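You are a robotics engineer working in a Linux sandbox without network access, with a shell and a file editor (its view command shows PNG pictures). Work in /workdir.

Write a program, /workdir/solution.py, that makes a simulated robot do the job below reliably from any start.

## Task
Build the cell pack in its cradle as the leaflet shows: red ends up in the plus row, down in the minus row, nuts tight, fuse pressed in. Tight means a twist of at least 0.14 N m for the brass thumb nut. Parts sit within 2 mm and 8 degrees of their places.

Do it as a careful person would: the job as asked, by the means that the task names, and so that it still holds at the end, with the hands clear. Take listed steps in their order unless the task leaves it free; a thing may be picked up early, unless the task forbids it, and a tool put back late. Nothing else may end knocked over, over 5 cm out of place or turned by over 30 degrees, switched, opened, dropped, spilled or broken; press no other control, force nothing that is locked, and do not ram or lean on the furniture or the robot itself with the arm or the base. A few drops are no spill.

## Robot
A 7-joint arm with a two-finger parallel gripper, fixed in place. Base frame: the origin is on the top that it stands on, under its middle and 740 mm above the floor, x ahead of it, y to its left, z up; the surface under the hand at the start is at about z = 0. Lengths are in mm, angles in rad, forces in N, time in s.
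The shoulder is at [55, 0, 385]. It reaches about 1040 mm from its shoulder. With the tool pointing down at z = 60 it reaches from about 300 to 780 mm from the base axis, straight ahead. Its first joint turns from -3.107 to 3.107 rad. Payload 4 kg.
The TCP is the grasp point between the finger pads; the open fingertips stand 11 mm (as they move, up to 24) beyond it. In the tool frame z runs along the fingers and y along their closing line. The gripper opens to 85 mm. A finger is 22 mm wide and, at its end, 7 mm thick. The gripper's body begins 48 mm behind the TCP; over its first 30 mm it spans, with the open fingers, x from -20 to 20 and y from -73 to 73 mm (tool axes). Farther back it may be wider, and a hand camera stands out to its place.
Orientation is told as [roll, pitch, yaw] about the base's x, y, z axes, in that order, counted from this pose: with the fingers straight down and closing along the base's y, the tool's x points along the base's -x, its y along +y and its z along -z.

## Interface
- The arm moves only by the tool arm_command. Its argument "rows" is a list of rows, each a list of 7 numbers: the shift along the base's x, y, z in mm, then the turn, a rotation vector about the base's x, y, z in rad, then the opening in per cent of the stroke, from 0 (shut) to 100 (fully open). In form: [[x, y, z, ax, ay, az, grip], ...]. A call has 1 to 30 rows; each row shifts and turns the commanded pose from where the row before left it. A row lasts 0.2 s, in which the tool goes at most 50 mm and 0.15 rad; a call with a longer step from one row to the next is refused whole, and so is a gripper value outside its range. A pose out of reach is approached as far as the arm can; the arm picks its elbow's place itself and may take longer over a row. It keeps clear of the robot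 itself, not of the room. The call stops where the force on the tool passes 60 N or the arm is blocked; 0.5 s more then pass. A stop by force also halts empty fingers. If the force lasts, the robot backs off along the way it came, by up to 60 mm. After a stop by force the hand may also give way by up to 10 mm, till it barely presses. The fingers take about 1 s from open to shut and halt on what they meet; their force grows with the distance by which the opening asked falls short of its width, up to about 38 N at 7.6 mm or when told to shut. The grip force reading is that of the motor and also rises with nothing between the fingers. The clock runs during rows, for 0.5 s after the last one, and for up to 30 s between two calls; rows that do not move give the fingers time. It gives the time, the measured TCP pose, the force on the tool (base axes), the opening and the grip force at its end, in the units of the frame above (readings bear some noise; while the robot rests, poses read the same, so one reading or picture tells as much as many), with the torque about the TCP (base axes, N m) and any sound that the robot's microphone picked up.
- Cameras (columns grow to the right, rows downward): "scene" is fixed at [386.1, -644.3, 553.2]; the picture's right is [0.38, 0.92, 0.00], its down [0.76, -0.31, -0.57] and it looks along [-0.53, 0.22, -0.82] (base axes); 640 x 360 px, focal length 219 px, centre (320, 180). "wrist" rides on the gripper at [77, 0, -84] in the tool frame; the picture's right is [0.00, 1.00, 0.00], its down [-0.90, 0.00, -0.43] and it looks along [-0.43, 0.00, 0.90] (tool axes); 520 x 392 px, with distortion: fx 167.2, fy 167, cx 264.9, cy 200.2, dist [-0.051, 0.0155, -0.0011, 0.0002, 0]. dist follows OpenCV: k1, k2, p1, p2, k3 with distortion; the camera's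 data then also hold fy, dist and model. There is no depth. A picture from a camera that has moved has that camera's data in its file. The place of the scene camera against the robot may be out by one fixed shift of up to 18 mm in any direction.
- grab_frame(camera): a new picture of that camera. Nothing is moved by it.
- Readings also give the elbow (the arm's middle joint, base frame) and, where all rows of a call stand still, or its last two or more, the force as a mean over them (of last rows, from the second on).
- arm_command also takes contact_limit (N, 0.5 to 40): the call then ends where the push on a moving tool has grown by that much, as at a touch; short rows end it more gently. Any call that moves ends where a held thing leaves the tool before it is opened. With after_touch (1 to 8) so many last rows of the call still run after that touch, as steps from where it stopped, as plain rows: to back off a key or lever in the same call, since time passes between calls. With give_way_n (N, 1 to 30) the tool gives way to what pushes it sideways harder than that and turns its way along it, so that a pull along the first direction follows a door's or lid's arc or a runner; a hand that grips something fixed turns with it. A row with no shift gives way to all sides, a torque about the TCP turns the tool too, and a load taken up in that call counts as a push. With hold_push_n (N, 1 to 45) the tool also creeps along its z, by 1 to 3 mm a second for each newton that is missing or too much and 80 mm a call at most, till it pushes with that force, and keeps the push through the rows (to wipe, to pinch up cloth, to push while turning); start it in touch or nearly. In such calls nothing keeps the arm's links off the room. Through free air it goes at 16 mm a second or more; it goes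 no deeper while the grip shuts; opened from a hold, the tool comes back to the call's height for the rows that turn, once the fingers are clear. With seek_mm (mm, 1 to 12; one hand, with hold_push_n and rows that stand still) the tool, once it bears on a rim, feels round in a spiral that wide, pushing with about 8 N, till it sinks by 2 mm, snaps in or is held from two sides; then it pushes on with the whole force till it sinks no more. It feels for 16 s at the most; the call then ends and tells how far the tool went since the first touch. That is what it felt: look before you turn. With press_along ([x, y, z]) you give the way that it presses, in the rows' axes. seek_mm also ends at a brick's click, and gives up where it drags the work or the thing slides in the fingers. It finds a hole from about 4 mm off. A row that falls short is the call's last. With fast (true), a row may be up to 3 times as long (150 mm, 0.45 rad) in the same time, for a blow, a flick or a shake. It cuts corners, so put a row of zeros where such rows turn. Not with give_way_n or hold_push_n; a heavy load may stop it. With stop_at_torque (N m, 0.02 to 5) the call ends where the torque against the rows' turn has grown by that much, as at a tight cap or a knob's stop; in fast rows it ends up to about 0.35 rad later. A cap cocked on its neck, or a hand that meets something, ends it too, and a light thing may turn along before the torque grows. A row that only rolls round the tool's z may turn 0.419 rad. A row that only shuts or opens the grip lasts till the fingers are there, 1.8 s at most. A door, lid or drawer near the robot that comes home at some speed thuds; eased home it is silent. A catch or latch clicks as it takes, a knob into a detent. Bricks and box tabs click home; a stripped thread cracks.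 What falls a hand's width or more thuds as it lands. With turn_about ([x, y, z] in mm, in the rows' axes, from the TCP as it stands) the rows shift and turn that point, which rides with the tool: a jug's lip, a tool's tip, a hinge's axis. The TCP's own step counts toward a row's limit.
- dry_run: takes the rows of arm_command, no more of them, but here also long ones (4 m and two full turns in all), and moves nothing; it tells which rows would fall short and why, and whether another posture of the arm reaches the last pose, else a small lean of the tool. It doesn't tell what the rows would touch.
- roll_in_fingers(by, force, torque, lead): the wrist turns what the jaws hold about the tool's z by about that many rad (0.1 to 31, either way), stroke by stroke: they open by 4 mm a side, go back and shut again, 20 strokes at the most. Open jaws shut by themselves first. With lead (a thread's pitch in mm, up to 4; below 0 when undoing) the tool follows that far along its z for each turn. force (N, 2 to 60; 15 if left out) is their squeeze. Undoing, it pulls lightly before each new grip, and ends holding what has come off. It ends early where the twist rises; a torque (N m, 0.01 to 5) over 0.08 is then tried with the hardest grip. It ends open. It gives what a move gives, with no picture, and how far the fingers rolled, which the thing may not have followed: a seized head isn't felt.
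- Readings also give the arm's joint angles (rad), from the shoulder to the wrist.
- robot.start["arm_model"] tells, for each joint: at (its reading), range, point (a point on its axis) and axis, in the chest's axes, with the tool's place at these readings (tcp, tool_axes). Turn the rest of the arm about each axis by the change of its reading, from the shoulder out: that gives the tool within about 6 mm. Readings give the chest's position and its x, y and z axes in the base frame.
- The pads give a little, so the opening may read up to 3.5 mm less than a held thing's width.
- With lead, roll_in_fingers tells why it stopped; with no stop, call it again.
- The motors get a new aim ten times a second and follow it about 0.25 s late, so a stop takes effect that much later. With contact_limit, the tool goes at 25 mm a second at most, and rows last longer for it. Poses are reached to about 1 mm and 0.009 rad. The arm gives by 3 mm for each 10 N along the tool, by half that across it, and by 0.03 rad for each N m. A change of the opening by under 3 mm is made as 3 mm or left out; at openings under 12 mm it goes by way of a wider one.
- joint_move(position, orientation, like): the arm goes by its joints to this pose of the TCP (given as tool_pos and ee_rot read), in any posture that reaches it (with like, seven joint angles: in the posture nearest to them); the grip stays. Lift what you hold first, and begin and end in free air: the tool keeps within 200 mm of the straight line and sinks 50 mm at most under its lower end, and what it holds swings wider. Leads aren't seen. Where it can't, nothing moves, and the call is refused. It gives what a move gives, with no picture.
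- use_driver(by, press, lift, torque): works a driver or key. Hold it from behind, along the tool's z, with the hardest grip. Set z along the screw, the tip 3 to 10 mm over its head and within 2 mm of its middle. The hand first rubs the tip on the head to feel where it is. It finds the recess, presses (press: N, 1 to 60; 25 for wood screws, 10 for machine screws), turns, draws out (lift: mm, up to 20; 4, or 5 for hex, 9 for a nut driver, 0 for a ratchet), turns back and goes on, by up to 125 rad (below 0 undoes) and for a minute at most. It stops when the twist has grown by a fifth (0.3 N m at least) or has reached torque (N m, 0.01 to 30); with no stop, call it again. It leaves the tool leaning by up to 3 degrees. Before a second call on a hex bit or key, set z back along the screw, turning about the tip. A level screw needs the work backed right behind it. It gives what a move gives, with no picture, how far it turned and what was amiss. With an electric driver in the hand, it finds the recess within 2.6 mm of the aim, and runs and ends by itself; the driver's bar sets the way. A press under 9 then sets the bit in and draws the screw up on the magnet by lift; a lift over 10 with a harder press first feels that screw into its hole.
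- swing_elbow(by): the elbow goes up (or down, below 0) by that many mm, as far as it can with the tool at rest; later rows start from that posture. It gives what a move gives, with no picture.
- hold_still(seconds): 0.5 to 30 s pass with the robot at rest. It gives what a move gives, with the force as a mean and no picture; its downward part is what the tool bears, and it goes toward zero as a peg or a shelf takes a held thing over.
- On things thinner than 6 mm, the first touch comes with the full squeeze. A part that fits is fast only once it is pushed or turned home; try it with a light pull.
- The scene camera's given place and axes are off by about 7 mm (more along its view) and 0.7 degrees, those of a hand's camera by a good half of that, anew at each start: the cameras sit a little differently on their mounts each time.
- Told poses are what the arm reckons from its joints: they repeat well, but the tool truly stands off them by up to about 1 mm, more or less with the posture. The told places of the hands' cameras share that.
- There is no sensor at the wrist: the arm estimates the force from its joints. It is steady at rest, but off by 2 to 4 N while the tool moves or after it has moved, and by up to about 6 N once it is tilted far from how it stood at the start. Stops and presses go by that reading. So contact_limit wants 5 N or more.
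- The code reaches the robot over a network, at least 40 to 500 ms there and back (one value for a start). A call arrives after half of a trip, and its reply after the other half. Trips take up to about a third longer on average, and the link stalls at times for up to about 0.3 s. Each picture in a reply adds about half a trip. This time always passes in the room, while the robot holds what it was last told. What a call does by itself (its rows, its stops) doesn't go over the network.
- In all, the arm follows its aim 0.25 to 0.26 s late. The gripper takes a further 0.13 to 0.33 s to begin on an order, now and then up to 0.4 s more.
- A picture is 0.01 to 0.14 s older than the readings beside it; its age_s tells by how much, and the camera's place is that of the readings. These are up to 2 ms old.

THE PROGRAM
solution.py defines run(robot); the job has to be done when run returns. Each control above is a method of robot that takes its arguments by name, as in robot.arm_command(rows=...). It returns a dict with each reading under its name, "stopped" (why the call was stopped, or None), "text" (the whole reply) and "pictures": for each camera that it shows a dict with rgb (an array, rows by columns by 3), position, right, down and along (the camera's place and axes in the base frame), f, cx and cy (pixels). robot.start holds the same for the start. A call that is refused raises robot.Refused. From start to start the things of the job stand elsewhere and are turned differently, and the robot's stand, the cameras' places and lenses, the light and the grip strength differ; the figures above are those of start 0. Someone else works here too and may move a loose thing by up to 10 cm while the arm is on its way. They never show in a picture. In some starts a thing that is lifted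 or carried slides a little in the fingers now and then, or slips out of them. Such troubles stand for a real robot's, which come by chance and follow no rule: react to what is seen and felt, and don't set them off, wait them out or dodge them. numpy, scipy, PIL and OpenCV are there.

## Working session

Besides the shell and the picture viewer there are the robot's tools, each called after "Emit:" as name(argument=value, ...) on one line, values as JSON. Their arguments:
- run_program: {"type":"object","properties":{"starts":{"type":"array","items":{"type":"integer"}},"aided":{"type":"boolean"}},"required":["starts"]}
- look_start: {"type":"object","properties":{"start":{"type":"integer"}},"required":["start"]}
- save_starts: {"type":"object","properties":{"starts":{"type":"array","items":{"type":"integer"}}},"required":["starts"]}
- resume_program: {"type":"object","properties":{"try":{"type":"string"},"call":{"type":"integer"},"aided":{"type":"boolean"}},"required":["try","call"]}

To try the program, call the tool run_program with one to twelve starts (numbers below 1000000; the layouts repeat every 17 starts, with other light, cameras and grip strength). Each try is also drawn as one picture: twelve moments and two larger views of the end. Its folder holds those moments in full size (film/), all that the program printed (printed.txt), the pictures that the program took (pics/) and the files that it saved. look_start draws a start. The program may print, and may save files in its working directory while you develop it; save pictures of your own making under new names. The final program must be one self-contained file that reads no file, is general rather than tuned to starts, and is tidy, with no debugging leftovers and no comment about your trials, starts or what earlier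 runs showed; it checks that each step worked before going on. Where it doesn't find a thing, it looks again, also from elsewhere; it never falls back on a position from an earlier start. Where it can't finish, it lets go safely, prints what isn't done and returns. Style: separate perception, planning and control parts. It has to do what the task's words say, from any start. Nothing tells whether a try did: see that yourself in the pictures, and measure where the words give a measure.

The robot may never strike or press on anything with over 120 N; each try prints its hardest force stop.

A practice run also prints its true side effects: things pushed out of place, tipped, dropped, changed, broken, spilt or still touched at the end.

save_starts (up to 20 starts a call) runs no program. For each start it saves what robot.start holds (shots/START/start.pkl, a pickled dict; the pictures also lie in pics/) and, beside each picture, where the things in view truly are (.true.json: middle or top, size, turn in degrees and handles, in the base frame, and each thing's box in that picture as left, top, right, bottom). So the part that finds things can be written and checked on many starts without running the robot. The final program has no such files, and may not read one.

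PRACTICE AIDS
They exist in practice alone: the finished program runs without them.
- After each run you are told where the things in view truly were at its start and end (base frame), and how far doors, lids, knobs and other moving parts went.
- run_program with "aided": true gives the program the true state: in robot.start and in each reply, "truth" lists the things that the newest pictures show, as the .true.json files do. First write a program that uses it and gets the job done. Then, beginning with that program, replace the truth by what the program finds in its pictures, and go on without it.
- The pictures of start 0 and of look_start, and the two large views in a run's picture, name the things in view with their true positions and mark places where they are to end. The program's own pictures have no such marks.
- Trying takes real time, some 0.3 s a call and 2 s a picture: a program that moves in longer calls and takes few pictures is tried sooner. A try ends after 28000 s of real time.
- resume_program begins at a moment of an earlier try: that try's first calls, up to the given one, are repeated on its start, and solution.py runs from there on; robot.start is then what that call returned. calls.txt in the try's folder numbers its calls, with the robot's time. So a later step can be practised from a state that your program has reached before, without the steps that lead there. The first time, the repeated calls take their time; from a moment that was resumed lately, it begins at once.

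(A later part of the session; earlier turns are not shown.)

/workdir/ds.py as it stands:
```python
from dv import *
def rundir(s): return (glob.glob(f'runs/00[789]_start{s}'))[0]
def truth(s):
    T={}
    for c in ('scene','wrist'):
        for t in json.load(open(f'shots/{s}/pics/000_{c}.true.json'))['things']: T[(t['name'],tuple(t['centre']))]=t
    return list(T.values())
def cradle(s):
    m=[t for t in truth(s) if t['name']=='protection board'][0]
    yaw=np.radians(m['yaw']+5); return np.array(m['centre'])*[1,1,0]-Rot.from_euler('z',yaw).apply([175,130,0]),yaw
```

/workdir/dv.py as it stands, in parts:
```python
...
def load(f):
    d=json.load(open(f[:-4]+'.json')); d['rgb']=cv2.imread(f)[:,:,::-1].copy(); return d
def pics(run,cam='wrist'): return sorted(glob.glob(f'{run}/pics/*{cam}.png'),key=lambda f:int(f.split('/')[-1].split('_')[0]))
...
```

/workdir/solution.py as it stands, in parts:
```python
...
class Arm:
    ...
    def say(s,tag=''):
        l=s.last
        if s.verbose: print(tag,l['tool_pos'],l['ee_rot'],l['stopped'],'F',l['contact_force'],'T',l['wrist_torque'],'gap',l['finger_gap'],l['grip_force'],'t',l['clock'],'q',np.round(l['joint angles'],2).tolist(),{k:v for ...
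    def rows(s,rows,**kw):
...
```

View /workdir/v/a.png

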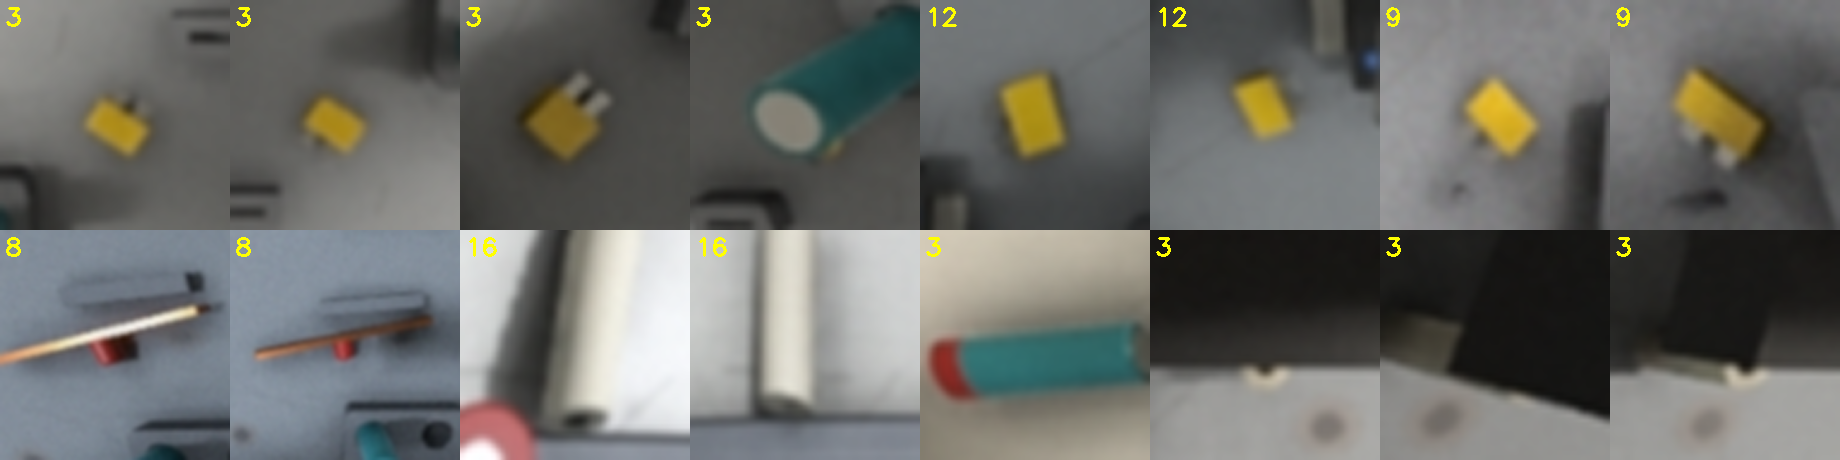

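```bash
cd /workdir; mkdir -p src
cat > src/a_geometry.py <<'E'
"""Build the cell pack in its cradle in the order of the leaflet.

The file has five parts: geometry, the models of the things, perception,
planning and control. The job at its end ties them together.
Lengths are in mm, angles in rad and forces in N; poses are 4 x 4 matrices.
"""
import itertools
import math
from dataclasses import dataclass, field
from functools import lru_cache

import cv2
import numpy as np
from scipy.spatial.transform import Rotation

# =============================================================================
# Geometry
# =============================================================================

X, Y, Z = np.eye(3)
PI = math.pi


def turn(axis, angle=1.0):
    """The pose that turns about an axis through the origin."""
    T = np.eye(4)
    T[:3, :3] = Rotation.from_rotvec(np.asarray(axis, float) * angle).as_matrix()
    return T


def shift(*xyz):
    T = np.eye(4)
    T[:3, 3] = np.ravel(xyz)
    return T


def inv(T):
    return np.linalg.inv(T)


def carry(T, points):
    return np.asarray(points, float) @ T[:3, :3].T + T[:3, 3]


def norm(v):
    return np.linalg.norm(v, axis=-1)


def unit(v):
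    return v / np.maximum(norm(v), 1e-9)[..., None]


def dot(a, b):
    return (a * b).sum(-1)


def wrap(angle):
    return (angle + PI) % (2 * PI) - PI


def rotation_between(A, B):
    """The rotation vector, in base axes, that turns pose A into pose B."""
    return Rotation.from_matrix(B[:3, :3] @ A[:3, :3].T).as_rotvec()


def angle_between(a, b):
    return math.acos(np.clip(a @ b, -1, 1))


def moved(T, offset, rotation=(0, 0, 0), about=None):
    """Pose T turned about a point and then shifted, both in base axes."""
    about = T[:3, 3] if about is None else about
    return shift(about + offset) @ turn(rotation) @ shift(-about) @ T


def swing(a, b):
    """The shortest rotation vector that takes direction a to direction b."""
    return unit(np.cross(a, b)) * angle_between(a, b)


def ring(count):
    angles = (np.arange(count) + 0.5) * 2 * PI / count
    return np.stack([np.cos(angles), np.sin(angles), 0 * angles], 1)


@dataclass
class Solid:
    """A box, or a cylinder along z, centred on its pose."""
    pose: np.ndarray
    half: np.ndarray
    round: bool = False
    colour: str = None

    def at(self, T):
        return Solid(T @ self.pose, self.half, self.round, self.colour)

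    def local(self, points):
        return (points - self.pose[:3, 3]) @ self.pose[:3, :3]

    def distance(self, points):
        """Signed distance of points from the surface."""
        p = np.abs(self.local(points))
        if self.round:
            over = np.stack([np.hypot(p[..., 0], p[..., 1]), p[..., 2]], -1) - self.half[1:]
        else:
            over = p - self.half
        return norm(np.maximum(over, 0)) + np.minimum(over.max(-1), 0)

    def hides(self, eye, points, skin=0.4):
        """Which of the points lie behind or in the solid, seen from the eye."""
        half = np.maximum(self.half - skin, 0.05)
        start = self.local(eye)
        ray = self.local(points) - start
        ray[np.abs(ray) < 1e-9] = 1e-9
        a, b = (-half - start) / ray, (half - start) / ray
        enter, leave = np.minimum(a, b).max(1), np.maximum(a, b).min(1)
        if self.round:
            square = dot(ray[:, :2], ray[:, :2])
            middle = -(ray[:, :2] @ start[:2]) / square
            chord = middle ** 2 - (start[:2] @ start[:2] - half[0] ** 2) / square
            reach = np.sqrt(np.maximum(chord, 0))
            enter, leave = np.maximum(enter, middle - reach), np.minimum(leave, middle + reach)
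        return np.maximum(enter, 0) < np.minimum(leave, 1)

    def surface(self, spacing):
        """Points on the surface, corners included, and their normals."""
        steps = [np.linspace(-h, h, max(2, math.ceil(2 * h / spacing) + 1)) for h in self.half]
        points, normals = [], []
        if self.round:
            around = ring(max(12, math.ceil(2 * PI * self.half[0] / spacing)))
            for z in steps[2]:
                points.append(around * self.half[0] + z * Z)
                normals.append(around)
            for side, share in itertools.product((-1, 1), (0.5, 0.85)):
                points.append(around * self.half[0] * share + side * self.half[2] * Z)
                normals.append(np.tile(side * Z, (len(around), 1)))
        else:
            for axis, side in itertools.product(range(3), (-1, 1)):
                spans = [[side * self.half[axis]] if k == axis else steps[k] for k in range(3)]
                points.append(np.array(list(itertools.product(*spans))))
                normals.append(np.tile(side * np.eye(3)[axis], (len(points[-1]), 1)))
        return carry(self.pose, np.vstack(points)), np.vstack(normals) @ self.pose[:3, :3].T


def box(length, width, z0, z1, at=(0, 0), yaw=0.0, colour=None):
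    return Solid(shift(*at, (z0 + z1) / 2) @ turn(Z, yaw),
                 np.array([length, width, z1 - z0]) / 2, False, colour)


def cylinder(radius, z0, z1, at=(0, 0), colour=None):
    return Solid(shift(*at, (z0 + z1) / 2), np.array([radius, radius, (z1 - z0) / 2]), True, colour)


E
cat > src/b_models.py <<'E'
# =============================================================================
# Models of the things
# =============================================================================
# The bench frame lies on the table under the middle of the cradle: x runs along
# the rows of cells and y points from the plus row to the minus row and the
# leaflet. A part's frame lies in the middle of its underside as it is built in.

BOARD_TOP, CRADLE_TOP, ROD_TOP, POCKET_FLOOR = 10.0, 28.0, 96.0, 15.0
POCKETS_X, ROW_Y, RODS_X = (-34.5, -11.5, 11.5, 34.5), 15.0, (-58.0, 58.0)
RACK_POCKETS = [(side * 165 + x, -25 + y) for side in (-1, 1) for x in (-21, 21) for y in (-21, 21)]
SEARCH_X, SEARCH_Y = (-380, 470), (-260, 235)

# How an edge shows: the outline against what lies behind, the same for the
# edges of a top face only, or a painted border.
OUTLINE, TOP_OUTLINE, PAINTED = range(3)

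# Mixes of red, green and blue that are higher inside a thing than around it.
# "any" takes a step of any colour.
CONTRASTS = {
    "red": (0.6, -1.0, 0.4), "teal": (-1.0, 0.5, 0.5), "green": (-0.5, 1.0, -0.5),
    "blue": (-0.5, -0.5, 1.0), "yellow": (0.5, 0.5, -1.0), "copper": (1.0, 0.0, -1.0),
    "white": (0.33, 0.33, 0.33), "any": (0.0, 0.0, 0.0),
}


class Shape:
    """The solids of a thing, and the edges by which it is found in a picture."""

    def __init__(self, *solids):
        self.solids = list(solids)
        self.holes = []
        self.mantles = []
        self.points, self.face, self.out, self.contrast = (np.zeros((0, 3)) for _ in range(4))
        self.mode = np.zeros(0, int)
        samples = [solid.surface(4.0) for solid in solids]
        self.skin = np.vstack([points for points, _ in samples])
        self.middle = (self.skin.min(0) + self.skin.max(0)) / 2
        self.radius = norm(self.skin - self.middle).max()

    def add(self, points, face, out, contrast, mode):
        """Edge points between a face with normal `face` and one with normal `out`."""
        points = np.asarray(points, float)
        self.points = np.vstack([self.points, points])
        self.face = np.vstack([self.face, np.broadcast_to(face, points.shape)])
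        self.out = np.vstack([self.out, np.broadcast_to(out, points.shape)])
        self.contrast = np.vstack([self.contrast, np.tile(CONTRASTS[contrast], (len(points), 1))])
        self.mode = np.append(self.mode, [mode] * len(points))

    def circle(self, centre, radius, contrast, mode, hole=False, face=Z):
        around = ring(int(np.clip(radius * 3, 12, 28)))
        self.add(around * radius + centre, face, -around if hole else around, contrast, mode)

    def line(self, start, end, face, out, contrast, mode):
        count = int(np.clip(norm(np.subtract(end, start)) / 1.5, 1, 24))
        self.add(np.linspace(start, end, count + 2)[1:-1], face, out, contrast, mode)

    def rectangle(self, centre, length, width, contrast, mode, face=Z, corner=0.8):
        half = np.array([length, width, 0]) / 2
        for (along, across), side in itertools.product(((X, Y), (Y, X)), (-1, 1)):
            middle, span = centre + side * across * half, along * (half - corner)
            self.line(middle - span, middle + span, face, side * across, contrast, mode)

    def cross(self, centre, length, width, contrast):
        for (along, across), end, side in itertools.product(((X, Y), (Y, X)), (-1, 1), (-1, 1)):
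            base = centre + side * across * width / 2
            self.line(base + end * along * (width / 2 + 0.3), base + end * along * length / 2,
                      Z, side * across, contrast, PAINTED)
            self.add([centre + end * along * length / 2 + side * across * 0.5], Z, end * along, contrast, PAINTED)

    def outline(self, solid, contrast, ends=(-1, 1), corner=0.8):
        """The silhouette of one of the solids."""
        centre, half = solid.pose[:3, 3], solid.half
        for end in ends:
            if solid.round:
                self.circle(centre + end * half * Z, half[0], contrast, OUTLINE, face=end * Z)
            else:
                self.rectangle(centre + end * half * Z, *(2 * half[:2]), contrast, OUTLINE, end * Z, corner)
        if solid.round:
            self.mantles.append((solid, contrast))
        elif half[2] > 2:
            for i, j in itertools.product((-1, 1), (-1, 1)):
                self.line(centre + half * (i, j, -0.9), centre + half * (i, j, 0.9), i * X, j * Y, contrast, OUTLINE)

    def hole(self, centre, radius, contrast):
        self.holes.append((np.asarray(centre, float), radius))
        self.circle(centre, radius, contrast, TOP_OUTLINE, hole=True)

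    def edges_seen_from(self, eye):
        """Points, tangents, outward directions and contrasts of the edges that show."""
        sight = unit(eye - self.points)
        face, side = dot(sight, self.face), dot(sight, self.out)
        shows = np.choose(self.mode, [face * side < 0, (face > 0.1) & (side < 0.03), face > 0.2])
        outward = self.out + self.face * (self.mode == OUTLINE)[:, None]
        edges = [[a[shows] for a in (self.points, np.cross(self.face, self.out), outward, self.contrast)]]
        for solid, contrast in self.mantles:
            offset = (eye - solid.pose[:3, 3]) * (1, 1, 0)
            radius, height = solid.half[1:]
            if norm(offset) < 1.5 * radius:
                continue
            heights = np.linspace(-height, height, int(height / 1.5) + 3)[1:-1, None]
            for side in (-1, 1):
                out = carry(turn(Z, side * math.acos(radius / norm(offset))), unit(offset))
                points = solid.pose[:3, 3] + radius * out + heights * Z
                edges.append([points] + [np.tile(v, (len(points), 1)) for v in (Z, out, CONTRASTS[contrast])])
        return [np.vstack(column) for column in zip(*edges)]


def cell_shape():
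    body, cap = cylinder(9, 0, 56, colour="teal"), cylinder(9, 56, 64, colour="red")
    shape = Shape(body, cap, cylinder(4, 64, 65))
    shape.outline(body, "teal", ends=(-1,))
    shape.outline(cap, "red", ends=(1,))
    shape.add(ring(28) * 9 + 56 * Z, ring(28), Z, "teal", PAINTED)
    shape.circle(64.5 * Z, 4, "red", PAINTED, hole=True)
    shape.circle(0 * Z, 7.2, "teal", PAINTED, hole=True, face=-Z)
    shape.holes += [(64 * Z, 5), (0 * Z, 8.2)]
    return shape


def sleeve_shape():
    shape = Shape(cylinder(6.5, 0, 44, colour="beige"))
    shape.outline(shape.solids[0], "any")
    shape.hole(44 * Z, 2.75, "white")
    shape.circle(44 * Z, 2.75, "white", PAINTED, hole=True)
    shape.circle(0 * Z, 2.75, "white", PAINTED, hole=True, face=-Z)
    return shape


def grid_shape():
    shape = Shape(box(134, 56, 0, 8, colour="white"), *[cylinder(6.5, 8, 12, (x, 0)) for x in RODS_X])
    shape.rectangle(8 * Z, 134, 56, "white", TOP_OUTLINE, corner=4)
    for x, y in itertools.product(POCKETS_X, (-ROW_Y, ROW_Y)):
        shape.hole((x, y, 8), 9.4, "white")
    for x in RODS_X:
        shape.hole((x, 0, 12), 2.75, "white")
    return shape


def bar_shape(colour):
    strip, post = box(106, 12, 0, 3, colour="copper"), cylinder(5.8, 3, 15, colour=colour)
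    shape = Shape(strip, post)
    shape.outline(strip, "copper", corner=2.5)
    shape.outline(post, colour)
    for x in (-49, 49):
        shape.hole((x, 0, 3), 2, "copper")
    shape.holes.append((15 * Z, 3.5))
    return shape


def board_shape():
    plate = box(134, 54, 0, 3, colour="green")
    shape = Shape(plate, box(24, 10, 3, 11), *[box(10, 8, 3, 5, (x, 0)) for x in (-30, 30)])
    shape.outline(plate, "green", corner=4)
    for side, colour in ((-1, "red"), (1, "blue")):
        shape.circle((0, side * ROW_Y, 3), 10.2, colour, PAINTED)
        shape.hole((side * 58, 0, 3), 2.9, "green")
        shape.holes.append((np.array([0, side * ROW_Y, 3]), 11))
        for x in (-25.55, 25.55):
            shape.rectangle(np.array([x, side * 18, 3]), 9.3, 7.3, colour, PAINTED)
    return shape


def nut_shape():
    shape = Shape(cylinder(10, 0, 10, colour="yellow"))
    shape.circle(10 * Z, 9.9, "yellow", TOP_OUTLINE)
    shape.outline(shape.solids[0], "yellow", ends=(-1,))
    shape.hole(10 * Z, 2.25, "yellow")
    shape.circle(10 * Z, 2.25, "yellow", PAINTED, hole=True)
    return shape


def fuse_shape():
    body = box(19, 5.5, 6.5, 19, colour="yellow")
    blades = [box(5, 0.8, 0, 6.5, (x, 0)) for x in (-4.6, 4.6)]
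    shape = Shape(body, *blades)
    shape.outline(body, "yellow")
    return shape


def cradle_shape():
    shape = Shape(box(136, 58, BOARD_TOP, CRADLE_TOP), *[cylinder(2.5, CRADLE_TOP, ROD_TOP, (x, 0)) for x in RODS_X])
    for x in (-57, 57):
        shape.cross(np.array([x, -19.5, CRADLE_TOP]), 15.3, 4.5, "red")
        shape.rectangle(np.array([x, 18.5, CRADLE_TOP]), 15.3, 4.5, "blue", PAINTED)
    return shape


SHAPES = {
    "cell": cell_shape(), "sleeve": sleeve_shape(), "grid": grid_shape(),
    "plus bar": bar_shape("red"), "minus bar": bar_shape("blue"),
    "board": board_shape(), "nut": nut_shape(), "fuse": fuse_shape(),
}
CRADLE = cradle_shape()
ROUND_KINDS = ("cell", "sleeve", "nut")

WORK_BOARD = box(700, 300, -5, BOARD_TOP, (0, 50))
LEAFLET = box(420, 6, 0, 303).at(shift(0, 223, 0) @ turn(X, -0.505))
FIXTURES = [
    box(3000, 3000, -50, 0), WORK_BOARD, LEAFLET, *CRADLE.solids,
    box(82, 76, 10, 24), box(154, 42, 10, 24),                                # clamps of the cradle
    *[box(78, 78, 10, 26, (x, -25)) for x in (-165, 165)],                    # cell racks
    *[cylinder(2.2, 10, 22, (x, -35)) for x in (-245, 245)],                  # pegs for the sleeves
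    box(26, 14, 10, 20, (265, 60)),                                           # fuse stand
    box(60, 8, 10, 17, (-190, 75), 0.087), box(60, 8, 10, 17, (-190, 130), -0.07),
    *[box(6, 40, 10, 17, (x, 0)).at(shift(*at, 0) @ turn(Z, yaw))             # rails under grid and board
      for at, yaw in (((-5, 120), 0.052), ((175, 130), -0.087)) for x in (-50, 50)],
    box(160, 220, 0, 55, (460, 175)),                                         # cloth
]
ROBOT_BASE = [box(222, 332, 70, 100, (16, 42)), cylinder(50, 100, 400, (60, 0)), cylinder(30, 100, 1000, (-50, 160))]

CAMERA_IN_TOOL = shift(77, 0, -84) @ turn(Y, -0.4445)


def fingertip(gap):
    """How far the fingertips stand beyond the TCP; they swing on links."""
    return math.sqrt(57.5 ** 2 - (gap / 2 - 5.7) ** 2) - 33.0


def link(a, b, width, thickness):
    """A bar of the finger mechanism between two points (y, z) of the tool frame."""
    a, b = np.array([0, *a]), np.array([0, *b])
    pose = shift((a + b) / 2) @ turn(X, math.atan2(a[1] - b[1], b[2] - a[2]))
    return Solid(pose, np.array([width, thickness, norm(b - a) + thickness / 2]) / 2)


@lru_cache(maxsize=None)
def hand_solids(gap):
    """The hand in the tool frame at an opening in whole mm: the two pads come first."""
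    face, tip = gap / 2, fingertip(gap)
    pad = box(22, 7, tip - 38, tip, (0, face + 3.5))
    knuckle, crank = (face + 25.5, tip - 51), (55 + 7 * gap / 85, -63 - 24 * gap / 85)
    links = [link((face + 7, tip - 40), knuckle, 27, 13), link(knuckle, crank, 16, 12),
             link((face + 7.5, tip - 45), (13, -77), 39, 12)]
    other = turn(Z, PI)
    return [pad, pad.at(other), *links, *[solid.at(other) for solid in links],
            box(76, 86, -140, -63), cylinder(47, -330, -140), box(50, 30, -150, -105, (55, 0)),
            box(48, 48, -32, -0.5).at(CAMERA_IN_TOOL)]


@dataclass(eq=False)
class Part:
    kind: str
    pose: np.ndarray
    score: float = 0.0

    @property
    def shape(self):
        return SHAPES[self.kind]

    @property
    def middle(self):
        return carry(self.pose, self.shape.middle)

    def solids(self):
        return [solid.at(self.pose) for solid in self.shape.solids]


@dataclass
class Bench:
    """What is known of the work place."""
    pose: np.ndarray
    loose: list = field(default_factory=list)
    built: dict = field(default_factory=dict)

    def fixtures(self):
        return [solid.at(self.pose) for solid in FIXTURES] + ROBOT_BASE

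    def solids(self, without=None):
        parts = [part for part in [*self.loose, *self.built.values()] if part is not without]
        return self.fixtures() + [solid for part in parts for solid in part.solids()]

    def floor(self, point):
        """The height of the work board or the table under a point."""
        x, y, _ = carry(inv(self.pose), point)
        return BOARD_TOP if WORK_BOARD.distance(np.array([x, y, 0])) < 0 else 0.0


E
cat > src/c_perception.py <<'E'
# =============================================================================
# Perception
# =============================================================================

HUES = {"red": (358, 13), "copper": (25, 10), "yellow": (46, 11), "green": (145, 20),
        "teal": (184, 17), "blue": (222, 16)}
BOARD_RGB = np.array([113.0, 118.0, 127.0])
PROFILE_STEP = 0.5


def ramp(value, low, high):
    return np.clip((value - low) / (high - low), 0, 1)


class Camera:
    """What is learnt about the hand camera: the error of its mount and its colour cast."""

    def __init__(self):
        self.mount_error = np.eye(4)
        self.gains = np.ones(3)


class View:
    """A picture of the hand camera."""

    def __init__(self, picture, camera, tool, gap):
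        self.camera, self.raw, self.tool = camera, picture["rgb"], tool
        axes = np.array([picture[name] for name in ("right", "down", "along")], float).T
        self.told = shift(picture["position"]) @ turn(Rotation.from_matrix(axes).as_rotvec())
        self.focal = np.array([picture["f"], picture.get("fy", picture["f"])])
        self.centre = np.array([picture["cx"], picture["cy"]])
        self.distortion = picture.get("dist", np.zeros(5))
        self.hand = [solid.at(tool) for solid in hand_solids(round(gap))[:-2]]
        self.cache = {}

    @property
    def pose(self):
        return self.told @ self.camera.mount_error

    @property
    def eye(self):
        return self.pose[:3, 3]

    def project(self, points):
        pose = self.pose
        local = (points - pose[:3, 3]) @ pose[:3, :3]
        depth = np.maximum(local[..., 2], 0.3 * norm(local))
        x, y = local[..., 0] / depth, local[..., 1] / depth
        k1, k2, p1, p2, k3 = self.distortion
        r2 = x * x + y * y
        gain = 1 + r2 * (k1 + r2 * (k2 + r2 * k3))
        bent = [x * gain + 2 * p1 * x * y + p2 * (r2 + 2 * x * x), y * gain + p1 * (r2 + 2 * y * y) + 2 * p2 * x * y]
        return np.stack(bent, -1) * self.focal + self.centre

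    def within(self, pixels):
        height, width = self.raw.shape[:2]
        return ((pixels > 4) & (pixels < (width - 4, height - 4))).all(-1)

    def sees(self, points, solids=()):
        """Which points are in the picture and hidden neither by the hand nor by the solids."""
        seen = self.within(self.project(points))
        if not seen.any():
            return seen
        eye, middle = self.eye, points.mean(0)
        spread, sight = norm(points - middle).max(), middle - eye
        for solid in self.hand + list(solids):
            offset = solid.pose[:3, 3] - eye
            aside = norm(offset - sight * np.clip(offset @ sight / (sight @ sight), 0, 1))
            if aside < spread + norm(solid.half):
                seen &= ~solid.hides(eye, points)
        return seen

    def image(self, colour=None):
        """The picture without its cast, or how well each pixel fits a colour (0 to 1)."""
        key = (colour, *self.camera.gains)
        if key not in self.cache:
            self.cache[key] = (self.raw * self.camera.gains if colour is None else self.match(colour)).astype(np.float32)
        return self.cache[key]

    def match(self, colour):
        hue, saturation, value = cv2.split(cv2.cvtColor(self.image(), cv2.COLOR_RGB2HSV))
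        if colour == "white":
            return ramp(value, 60, 190) * ramp(saturation, 0.4, 0.25)
        if colour == "beige":
            return ramp(saturation, 0.04, 0.15) * ramp(saturation, 0.5, 0.35) * ramp(np.abs(hue - 52), 45, 25) * ramp(value, 25, 45)
        middle, width = HUES[colour]
        off = np.abs((hue - middle + 180) % 360 - 180)
        return ramp(off, 1.3 * width, 0.7 * width) * ramp(saturation, 0.2, 0.4) * ramp(value * saturation, 6, 16)

    def sample(self, pixels, colour=None):
        """Values of image(colour) at a table of pixels."""
        return cv2.remap(self.image(colour), pixels.astype(np.float32), None, cv2.INTER_LINEAR,
                         borderMode=cv2.BORDER_REPLICATE)


def balance_colours(camera, views, bench=None):
    """Take the cast out, by the work board's grey or, before that is found, by the whole picture."""
    colours = []
    for view in views:
        if bench is None:
            colours.append(view.raw[:220:4, ::4].reshape(-1, 3) * BOARD_RGB / BOARD_RGB.mean())
        else:
            spots = carry(bench.pose, [(x, y, BOARD_TOP) for x in range(-330, 331, 20) for y in range(-90, 191, 20)])
            pixels = view.project(spots[view.sees(spots, bench.fixtures())]).astype(int)
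            colours.append(view.raw[pixels[:, 1], pixels[:, 0]])
    colours = np.vstack(colours) + 1.0
    level = colours.mean(1, keepdims=True)
    camera.gains = BOARD_RGB / (np.median(colours / level, 0) * np.median(level))


# ---- fitting the edges of a shape to pictures -------------------------------

@dataclass
class Matches:
    """Model edge points, and how far from each the picture's edge lies."""
    points: np.ndarray
    slopes: np.ndarray      # pixels across the edge for each mm that the point moves
    misses: np.ndarray
    strengths: np.ndarray

    def weights(self, scale):
        found = self.strengths > 2.5
        typical = np.median(self.strengths[found]) if found.any() else 1.0
        return found * ramp(self.strengths / typical, 0.15, 0.7) / (1 + (self.misses / scale) ** 2) ** 2

    def rows(self, about):
        """How the misses shrink with a shift and with a turn about a point."""
        return np.hstack([self.slopes, np.cross(self.points - about, self.slopes)])

    def hits(self):
        return (np.abs(self.misses) < 0.9) & (self.strengths > 4)


def visible_edges(view, shape, pose, solids):
    edges = shape.edges_seen_from(carry(inv(pose), view.eye))
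    own = [solid.at(pose) for solid in shape.solids]
    seen = view.sees(carry(pose, edges[0]), [*solids, *own]) if len(edges[0]) else []
    return [column[seen] for column in edges]


def match_edges(view, edges, pose, reach):
    """Search up to `reach` pixels across each model edge for the step in colour."""
    points, contrast = carry(pose, edges[0]), edges[3]
    pixels = view.project(points)
    motion = np.stack([view.project(points + 0.1 * axis) - pixels for axis in (X, Y, Z)], -1) / 0.1
    along, outward = (dot(motion, (v @ pose[:3, :3].T)[:, None]) for v in edges[1:3])
    across = unit(along[:, ::-1] * (1, -1))
    across *= np.sign(dot(across, outward))[:, None]
    steps = np.arange(-round(reach / PROFILE_STEP) - 4, round(reach / PROFILE_STEP) + 5) * PROFILE_STEP
    profile = view.sample(pixels[:, None] + steps[:, None] * across[:, None])
    fall = (profile[:, :-4] + 1.5 * profile[:, 1:-3] - 1.5 * profile[:, 3:-1] - profile[:, 4:]) / 3.5
    steps = steps[2:-2]
    fall = np.where(contrast.any(1)[:, None], dot(fall, contrast[:, None]), norm(fall) / math.sqrt(3))
    inner = fall[:, 1:-1]
    peaks = (inner >= fall[:, :-2]) & (inner > fall[:, 2:])
    best = (inner * peaks * np.exp(-0.5 * (steps[1:-1] / reach) ** 2)).argmax(1)
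    index = np.arange(len(points))
    a, b, c = (fall[index, best + k] for k in range(3))
    misses = steps[best + 1] + PROFILE_STEP * np.clip(0.5 * (a - c) / np.minimum(a - 2 * b + c, -1e-6), -1, 1)
    return Matches(points, dot(motion.transpose(0, 2, 1), across[:, None]), misses, b * peaks[index, best])


def fit_pose(views, shape, pose, spread, solids=(), axes=np.eye(3), reaches=(4, 3, 2, 1.5, 1.5), about=None):
    """Move a shape till its edges lie on those in the views.

    `spread` tells how far the pose may be off, along and about the given axes.
    Returns the pose and the share of the visible edge points that were found.
    """
    about = shape.middle if about is None else about
    frame = np.kron(np.eye(2), axes) * np.asarray(spread, float)
    total, hits = np.zeros(6), []
    for count, reach in enumerate(reaches):
        if count % 2 == 0:
            edges = [(view, visible_edges(view, shape, pose, solids)) for view in views]
        pivot = carry(pose, about)
        lhs, rhs, hits = np.eye(6), -total, []
        for view, seen in edges:
            if len(seen[0]):
                matches = match_edges(view, seen, pose, reach)
                rows = matches.rows(pivot) @ frame
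                weights = matches.weights(reach / 1.5 if reach > 1.5 else 0.7) / 0.6 ** 2
                lhs = lhs + rows.T @ (rows * weights[:, None])
                rhs = rhs + rows.T @ (matches.misses * weights)
                hits.extend(matches.hits())
        step = np.linalg.solve(lhs, rhs)
        total += step
        pose = moved(pose, *np.split(frame @ step, 2), about=pivot)
    return pose, sum(hits) / max(len(hits), 15)


def colour_share(views, shape, pose, solids=()):
    """How well the pictures show the shape's colours where they should be, and on how many points."""
    shares, weights = [], []
    hiding = [*solids, *[solid.at(pose) for solid in shape.solids]]
    for solid in shape.solids:
        if solid.colour is None:
            continue
        inner = Solid(solid.pose, solid.half, solid.round)
        points, normals = inner.surface(2.5 if shape.radius < 40 else 4.0)
        keep = np.ones(len(points), bool)
        for centre, radius in shape.holes:
            keep &= norm(points - centre) > radius + 0.7
        points, normals = carry(pose, points[keep]), normals[keep] @ pose[:3, :3].T
        values = []
        for view in views:
            facing = points[dot(unit(view.eye - points), normals) > 0.35]
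            facing = facing[view.sees(facing, hiding)] if len(facing) else facing
            if len(facing):
                values.extend(view.sample(view.project(facing)[None], solid.colour)[0])
        if values:
            shares.append(np.mean(values))
            weights.append(min(len(values), 40))
    return (np.average(shares, weights=weights), sum(weights)) if weights else (0.0, 0)


# ---- the cradle and the camera's mount --------------------------------------

def plane_grid(frame, xs, ys, z, step):
    """A table of points on a level plane of a frame."""
    x, y = np.meshgrid(np.arange(*xs, step), np.arange(*ys, step))
    return carry(frame, np.stack([x, y, np.full(x.shape, float(z))], -1))


def best_peaks(score, count, radius):
    """The highest places (row, column) of a table, at least `radius` cells apart."""
    score, places = score.copy(), []
    for _ in range(count):
        row, column = np.unravel_index(score.argmax(), score.shape)
        places.append((row, column))
        cv2.circle(score, (int(column), int(row)), int(radius), -9.0, -1)
    return places


def cradle_guesses(view, count=3, step=3.0):
    """Bench poses at which two red and two blue marks show on a dark block, the best first."""
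    points = plane_grid(shift(view.eye * (1, 1, 0)), (-480, 480), (-480, 480), CRADLE_TOP, step)
    pixels = view.project(points)
    seen = view.within(pixels).astype(np.float32)
    rgb = view.sample(pixels)
    level = rgb.mean(-1)
    red, blue = (cv2.dilate(ramp(rgb @ np.float32(CONTRASTS[c]), 8, 35) * seen, np.ones((3, 3))) for c in ("red", "blue"))
    dark = cv2.blur(ramp(level, 110, 55) * ramp(np.ptp(rgb, axis=-1), 30, 15) * seen, (3, 3))
    plain = ramp(np.ptp(rgb, axis=-1), 40, 20)
    pattern = [(red, (-57, -19.5)), (red, (57, -19.5)), (blue, (-57, 18.5)), (blue, (57, 18.5))]
    pattern += [(dark, (x, 0)) for x in (-35, -12, 12, 35)] + [(plain, (x, 52)) for x in (-40, 40)]
    yaws = np.arange(0, 2 * PI, 0.05)
    scores = []
    for yaw in yaws:
        layers = [np.roll(layer, -np.round(carry(turn(Z, yaw), (*spot, 0))[1::-1] / step).astype(int), (0, 1))
                  for layer, spot in pattern]
        scores.append(np.prod([0.2 + layer for layer in layers[:4]], 0) * (0.1 + np.mean(layers[4:8], 0)) * (1 + np.mean(layers[8:], 0)))
    scores = np.array(scores, np.float32)
    score = cv2.blur(scores.max(0), (3, 3))
    return [shift(points[place] * (1, 1, 0)) @ turn(Z, yaws[scores[(slice(None), *place)].argmax()])
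            for place in best_peaks(score, count, 10) if score[place] > 0.25]


def locate_cradle(view):
    """The bench pose that one picture shows and the share of the marks' edges found, or None."""
    fits = [fit_pose([view], CRADLE, guess, (8, 8, 6, 0, 0, 0.08), reaches=(4, 3, 2, 1.5, 1.5)) for guess in cradle_guesses(view)]
    pose, share = max(fits, key=lambda fit: fit[1], default=(None, 0))
    return (moved(pose, -pose[2, 3] * Z), share) if share > 0.5 else None


def calibrate(camera, views, bench):
    """Fit the camera's mount and the bench pose to the cradle's marks. Returns the share of edges found."""
    spread = np.array([5, 5, 5, 0.008, 0.008, 0.008, 30, 30, 0.2])
    total, hits = np.zeros(9), []
    for reach in (8, 8, 6, 4, 3, 2, 1.5, 1.5):
        lhs, rhs, hits = np.eye(9), -total, []
        for view in views:
            edges = visible_edges(view, CRADLE, bench.pose, bench.solids())
            if not len(edges[0]):
                continue
            matches = match_edges(view, edges, bench.pose, reach)
            of_mount = -matches.rows(view.eye) @ np.kron(np.eye(2), view.pose[:3, :3])
            rows = np.hstack([of_mount, matches.rows(bench.pose[:3, 3])[:, [0, 1, 5]]]) * spread
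            weights = matches.weights(reach / 2)
            lhs = lhs + rows.T @ (rows * weights[:, None])
            rhs = rhs + rows.T @ (matches.misses * weights)
            hits.extend(matches.hits())
        step = np.linalg.solve(lhs, rhs)
        total += step
        step = step * spread
        camera.mount_error = camera.mount_error @ shift(step[:3]) @ turn(step[3:6])
        bench.pose = moved(bench.pose, (*step[6:8], 0), step[8] * Z)
    return np.mean(hits) if hits else 0.0


E
cat > build.sh <<'E'
cat src/[a-x]_*.py > solution.py
E
cat > t1.py <<'E'
import sys,time,importlib
from ds import *
exec(open('src/a_geometry.py').read()+open('src/b_models.py').read()+open('src/c_perception.py').read())
NOM=CAMERA_IN_TOOL@turn(Z,PI/2)
def mkview(f,cam,gap=85):
    d=load(f); A=np.array([d['right'],d['down'],d['along']]).T; T=np.eye(4); T[:3,:3]=Rotation.from_matrix(A).as_matrix(); T[:3,3]=d['position']
    return View(d,cam,T@inv(NOM),gap)
def setup(s,verbose=True):
    cam=Camera(); vs=[mkview(f,cam) for f in pics(rundir(s))[:15]]
    c,yaw=cradle(s); out=[]
    for v in vs[:3] if verbose else vs[2:3]:
        balance_colours(cam,[v]); r=locate_cradle(v)
        out.append(None if r is None else (np.round(r[0][:2,3]-c[:2]).tolist(),round(float(np.degrees(wrap(math.atan2(r[0][1,0],r[0][0,0])-yaw)))),round(float(r[1]),2)))
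    b=Bench(r[0]); balance_colours(cam,vs[2:],b)
    sh=calibrate(cam,vs[2:],b)
    if verbose: print(s,out,'cal %.2f'%sh,np.round(b.pose[:2,3]-c[:2],2),'%.4f'%wrap(math.atan2(b.pose[1,0],b.pose[0,0])-yaw),np.round(cam.mount_error[:3,3],1),np.round(rotation_between(np.eye(4),cam.mount_error),4))
    return cam,vs,b
if __name__=='__main__':
    for s in range(17):
        t=time.time(); setup(s)
    print(time.time()-t)
E
python3 t1.py
```

```text
0 [([-3.0, 3.0], -1, 0.58), ([1.0, -3.0], 0, 0.86), ([0.0, -2.0], 0, 0.99)] cal 0.96 [ 0.05 -0.86] 0.0003 [ 0.7 -2.  -2. ] [-0.009  -0.0074  0.0062]
1 [([5.0, 2.0], 0, 0.91), None, ([-4.0, 2.0], 0, 0.86)] cal 0.94 [-0.12  0.6 ] 0.0015 [ 0.3 -1.1 -9.8] [-0.0031  0.003  -0.0052]
2 [([-1.0, 2.0], 0, 0.87), ([1.0, -2.0], 0, 0.91), ([2.0, 0.0], 0, 0.97)] cal 0.98 [-0.31 -0.18] -0.0009 [-3.   1.5 -4.3] [-0.0037 -0.0004  0.0035]
3 [([6.0, -2.0], 0, 0.94), ([-5.0, 1.0], 0, 0.74), ([-2.0, -3.0], 0, 1.0)] cal 0.97 [-0.15  0.59] 0.0001 [-0.3  0.8 -5.8] [0.0078 0.0072 0.0021]
4 [([-3.0, -7.0], 0, 0.76), ([-2.0, 6.0], 0, 0.86), ([-5.0, 3.0], 0, 0.99)] cal 0.97 [-0.38 -0.05] -0.0000 [3.8 0.5 3.9] [-0.0034  0.0031 -0.0004]
5 [([-2.0, -3.0], 0, 0.77), ([-2.0, 4.0], 0, 0.91), ([-3.0, 1.0], 0, 1.0)] cal 0.98 [-0.07  0.61] 0.0001 [ 1.   0.6 -4.3] [-0.0033  0.0071 -0.0017]
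6 [([-9.0, 8.0], 0, 0.57), ([7.0, -2.0], 0, 0.62), ([6.0, 6.0], 0, 0.81)] cal 0.91 [-0.3   0.45] 0.0002 [-4.8  7.2 -1.9] [ 0.0015 -0.0044 -0.0042]
7 [None, ([6.0, 11.0], 0, 0.91), ([-2.0, 12.0], 0, 1.0)] cal 0.59 [1.13 6.67] -0.0022 [-1.3 -0.6  9.9] [-0.0044  0.0123  0.0021]
8 [([-1.0, 1.0], -1, 0.76), None, ([-1.0, 1.0], 0, 0.88)] cal 0.94 [0.6  0.98] -0.0001 [ 0.9 -3.1  1.3] [-0.0052  0.0016  0.0032]
9 [([-1.0, -2.0], 0, 0.98), ([1.0, 2.0], 0, 0.66), ([-3.0, 2.0], 0, 0.87)] cal 0.96 [-0.28 -0.08] -0.0009 [0.5 2.  0.7] [0.0011 0.0046 0.0011]
10 [([-1.0, -2.0], 0, 0.89), ([-1.0, 4.0], 0, 0.85), ([-3.0, 2.0], 0, 1.0)] cal 0.98 [-0.14  1.17] -0.0004 [ 3.1 -0.7  5. ] [ 0.0029  0.0006 -0.0009]
11 [([10.0, -2.0], 0, 0.67), ([-8.0, -4.0], 0, 0.7), ([-2.0, -8.0], 1, 0.89)] cal 0.93 [-0.1  -0.04] -0.0009 [  1.3  -2.4 -10.6] [ 0.0059 -0.0004  0.0077]
12 [None, ([-4.0, 5.0], 1, 0.74), ([-3.0, 1.0], 1, 0.95)] cal 0.95 [-0.41  0.44] -0.0001 [-0.5  4.  -8.8] [-0.0002  0.0058  0.0119]
13 [([-0.0, -0.0], 0, 0.57), ([-3.0, -1.0], 0, 0.62), ([-0.0, -2.0], 0, 0.78)] cal 0.91 [-0.79 -0.12] -0.0009 [-0.5 -0.3  1.5] [ 0.005  -0.0004 -0.0032]
14 [([4.0, -3.0], -1, 0.83), ([1.0, -1.0], 0, 0.54), ([-1.0, -2.0], -1, 0.92)] cal 0.95 [ 0.4  -1.01] -0.0010 [-1.7 -0.3 -4.8] [-0.0013  0.0061 -0.0026]
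15 [([-3.0, -4.0], 0, 0.88), ([-0.0, 5.0], 0, 0.95), ([-4.0, 2.0], 0, 1.0)] cal 0.99 [-0.03  0.29] 0.0014 [ 3.2 -1.9 -0.2] [-0.0095  0.0019 -0.0025]
16 [([-6.0, -1.0], 0, 1.0), ([6.0, 4.0], 0, 0.72), ([-1.0, 6.0], 0, 0.95)] cal 0.95 [0.53 0.43] -0.0001 [2.2 1.6 9.2] [-0.0019 -0.0039 -0.0012]
0.8665409088134766
```

```bash
cd /workdir && ls && wc -l src/*
```

```text
build.sh
crop.py
ds.py
dv.py
lib0.py
m1.py
m2.py
meas.py
mont.py
par.pkl
par2.pkl
pics
runs
shots
solution.py
src
start0
t1.py
v
  153 src/a_geometry.py
  277 src/b_models.py
  289 src/c_perception.py
  719 total
```

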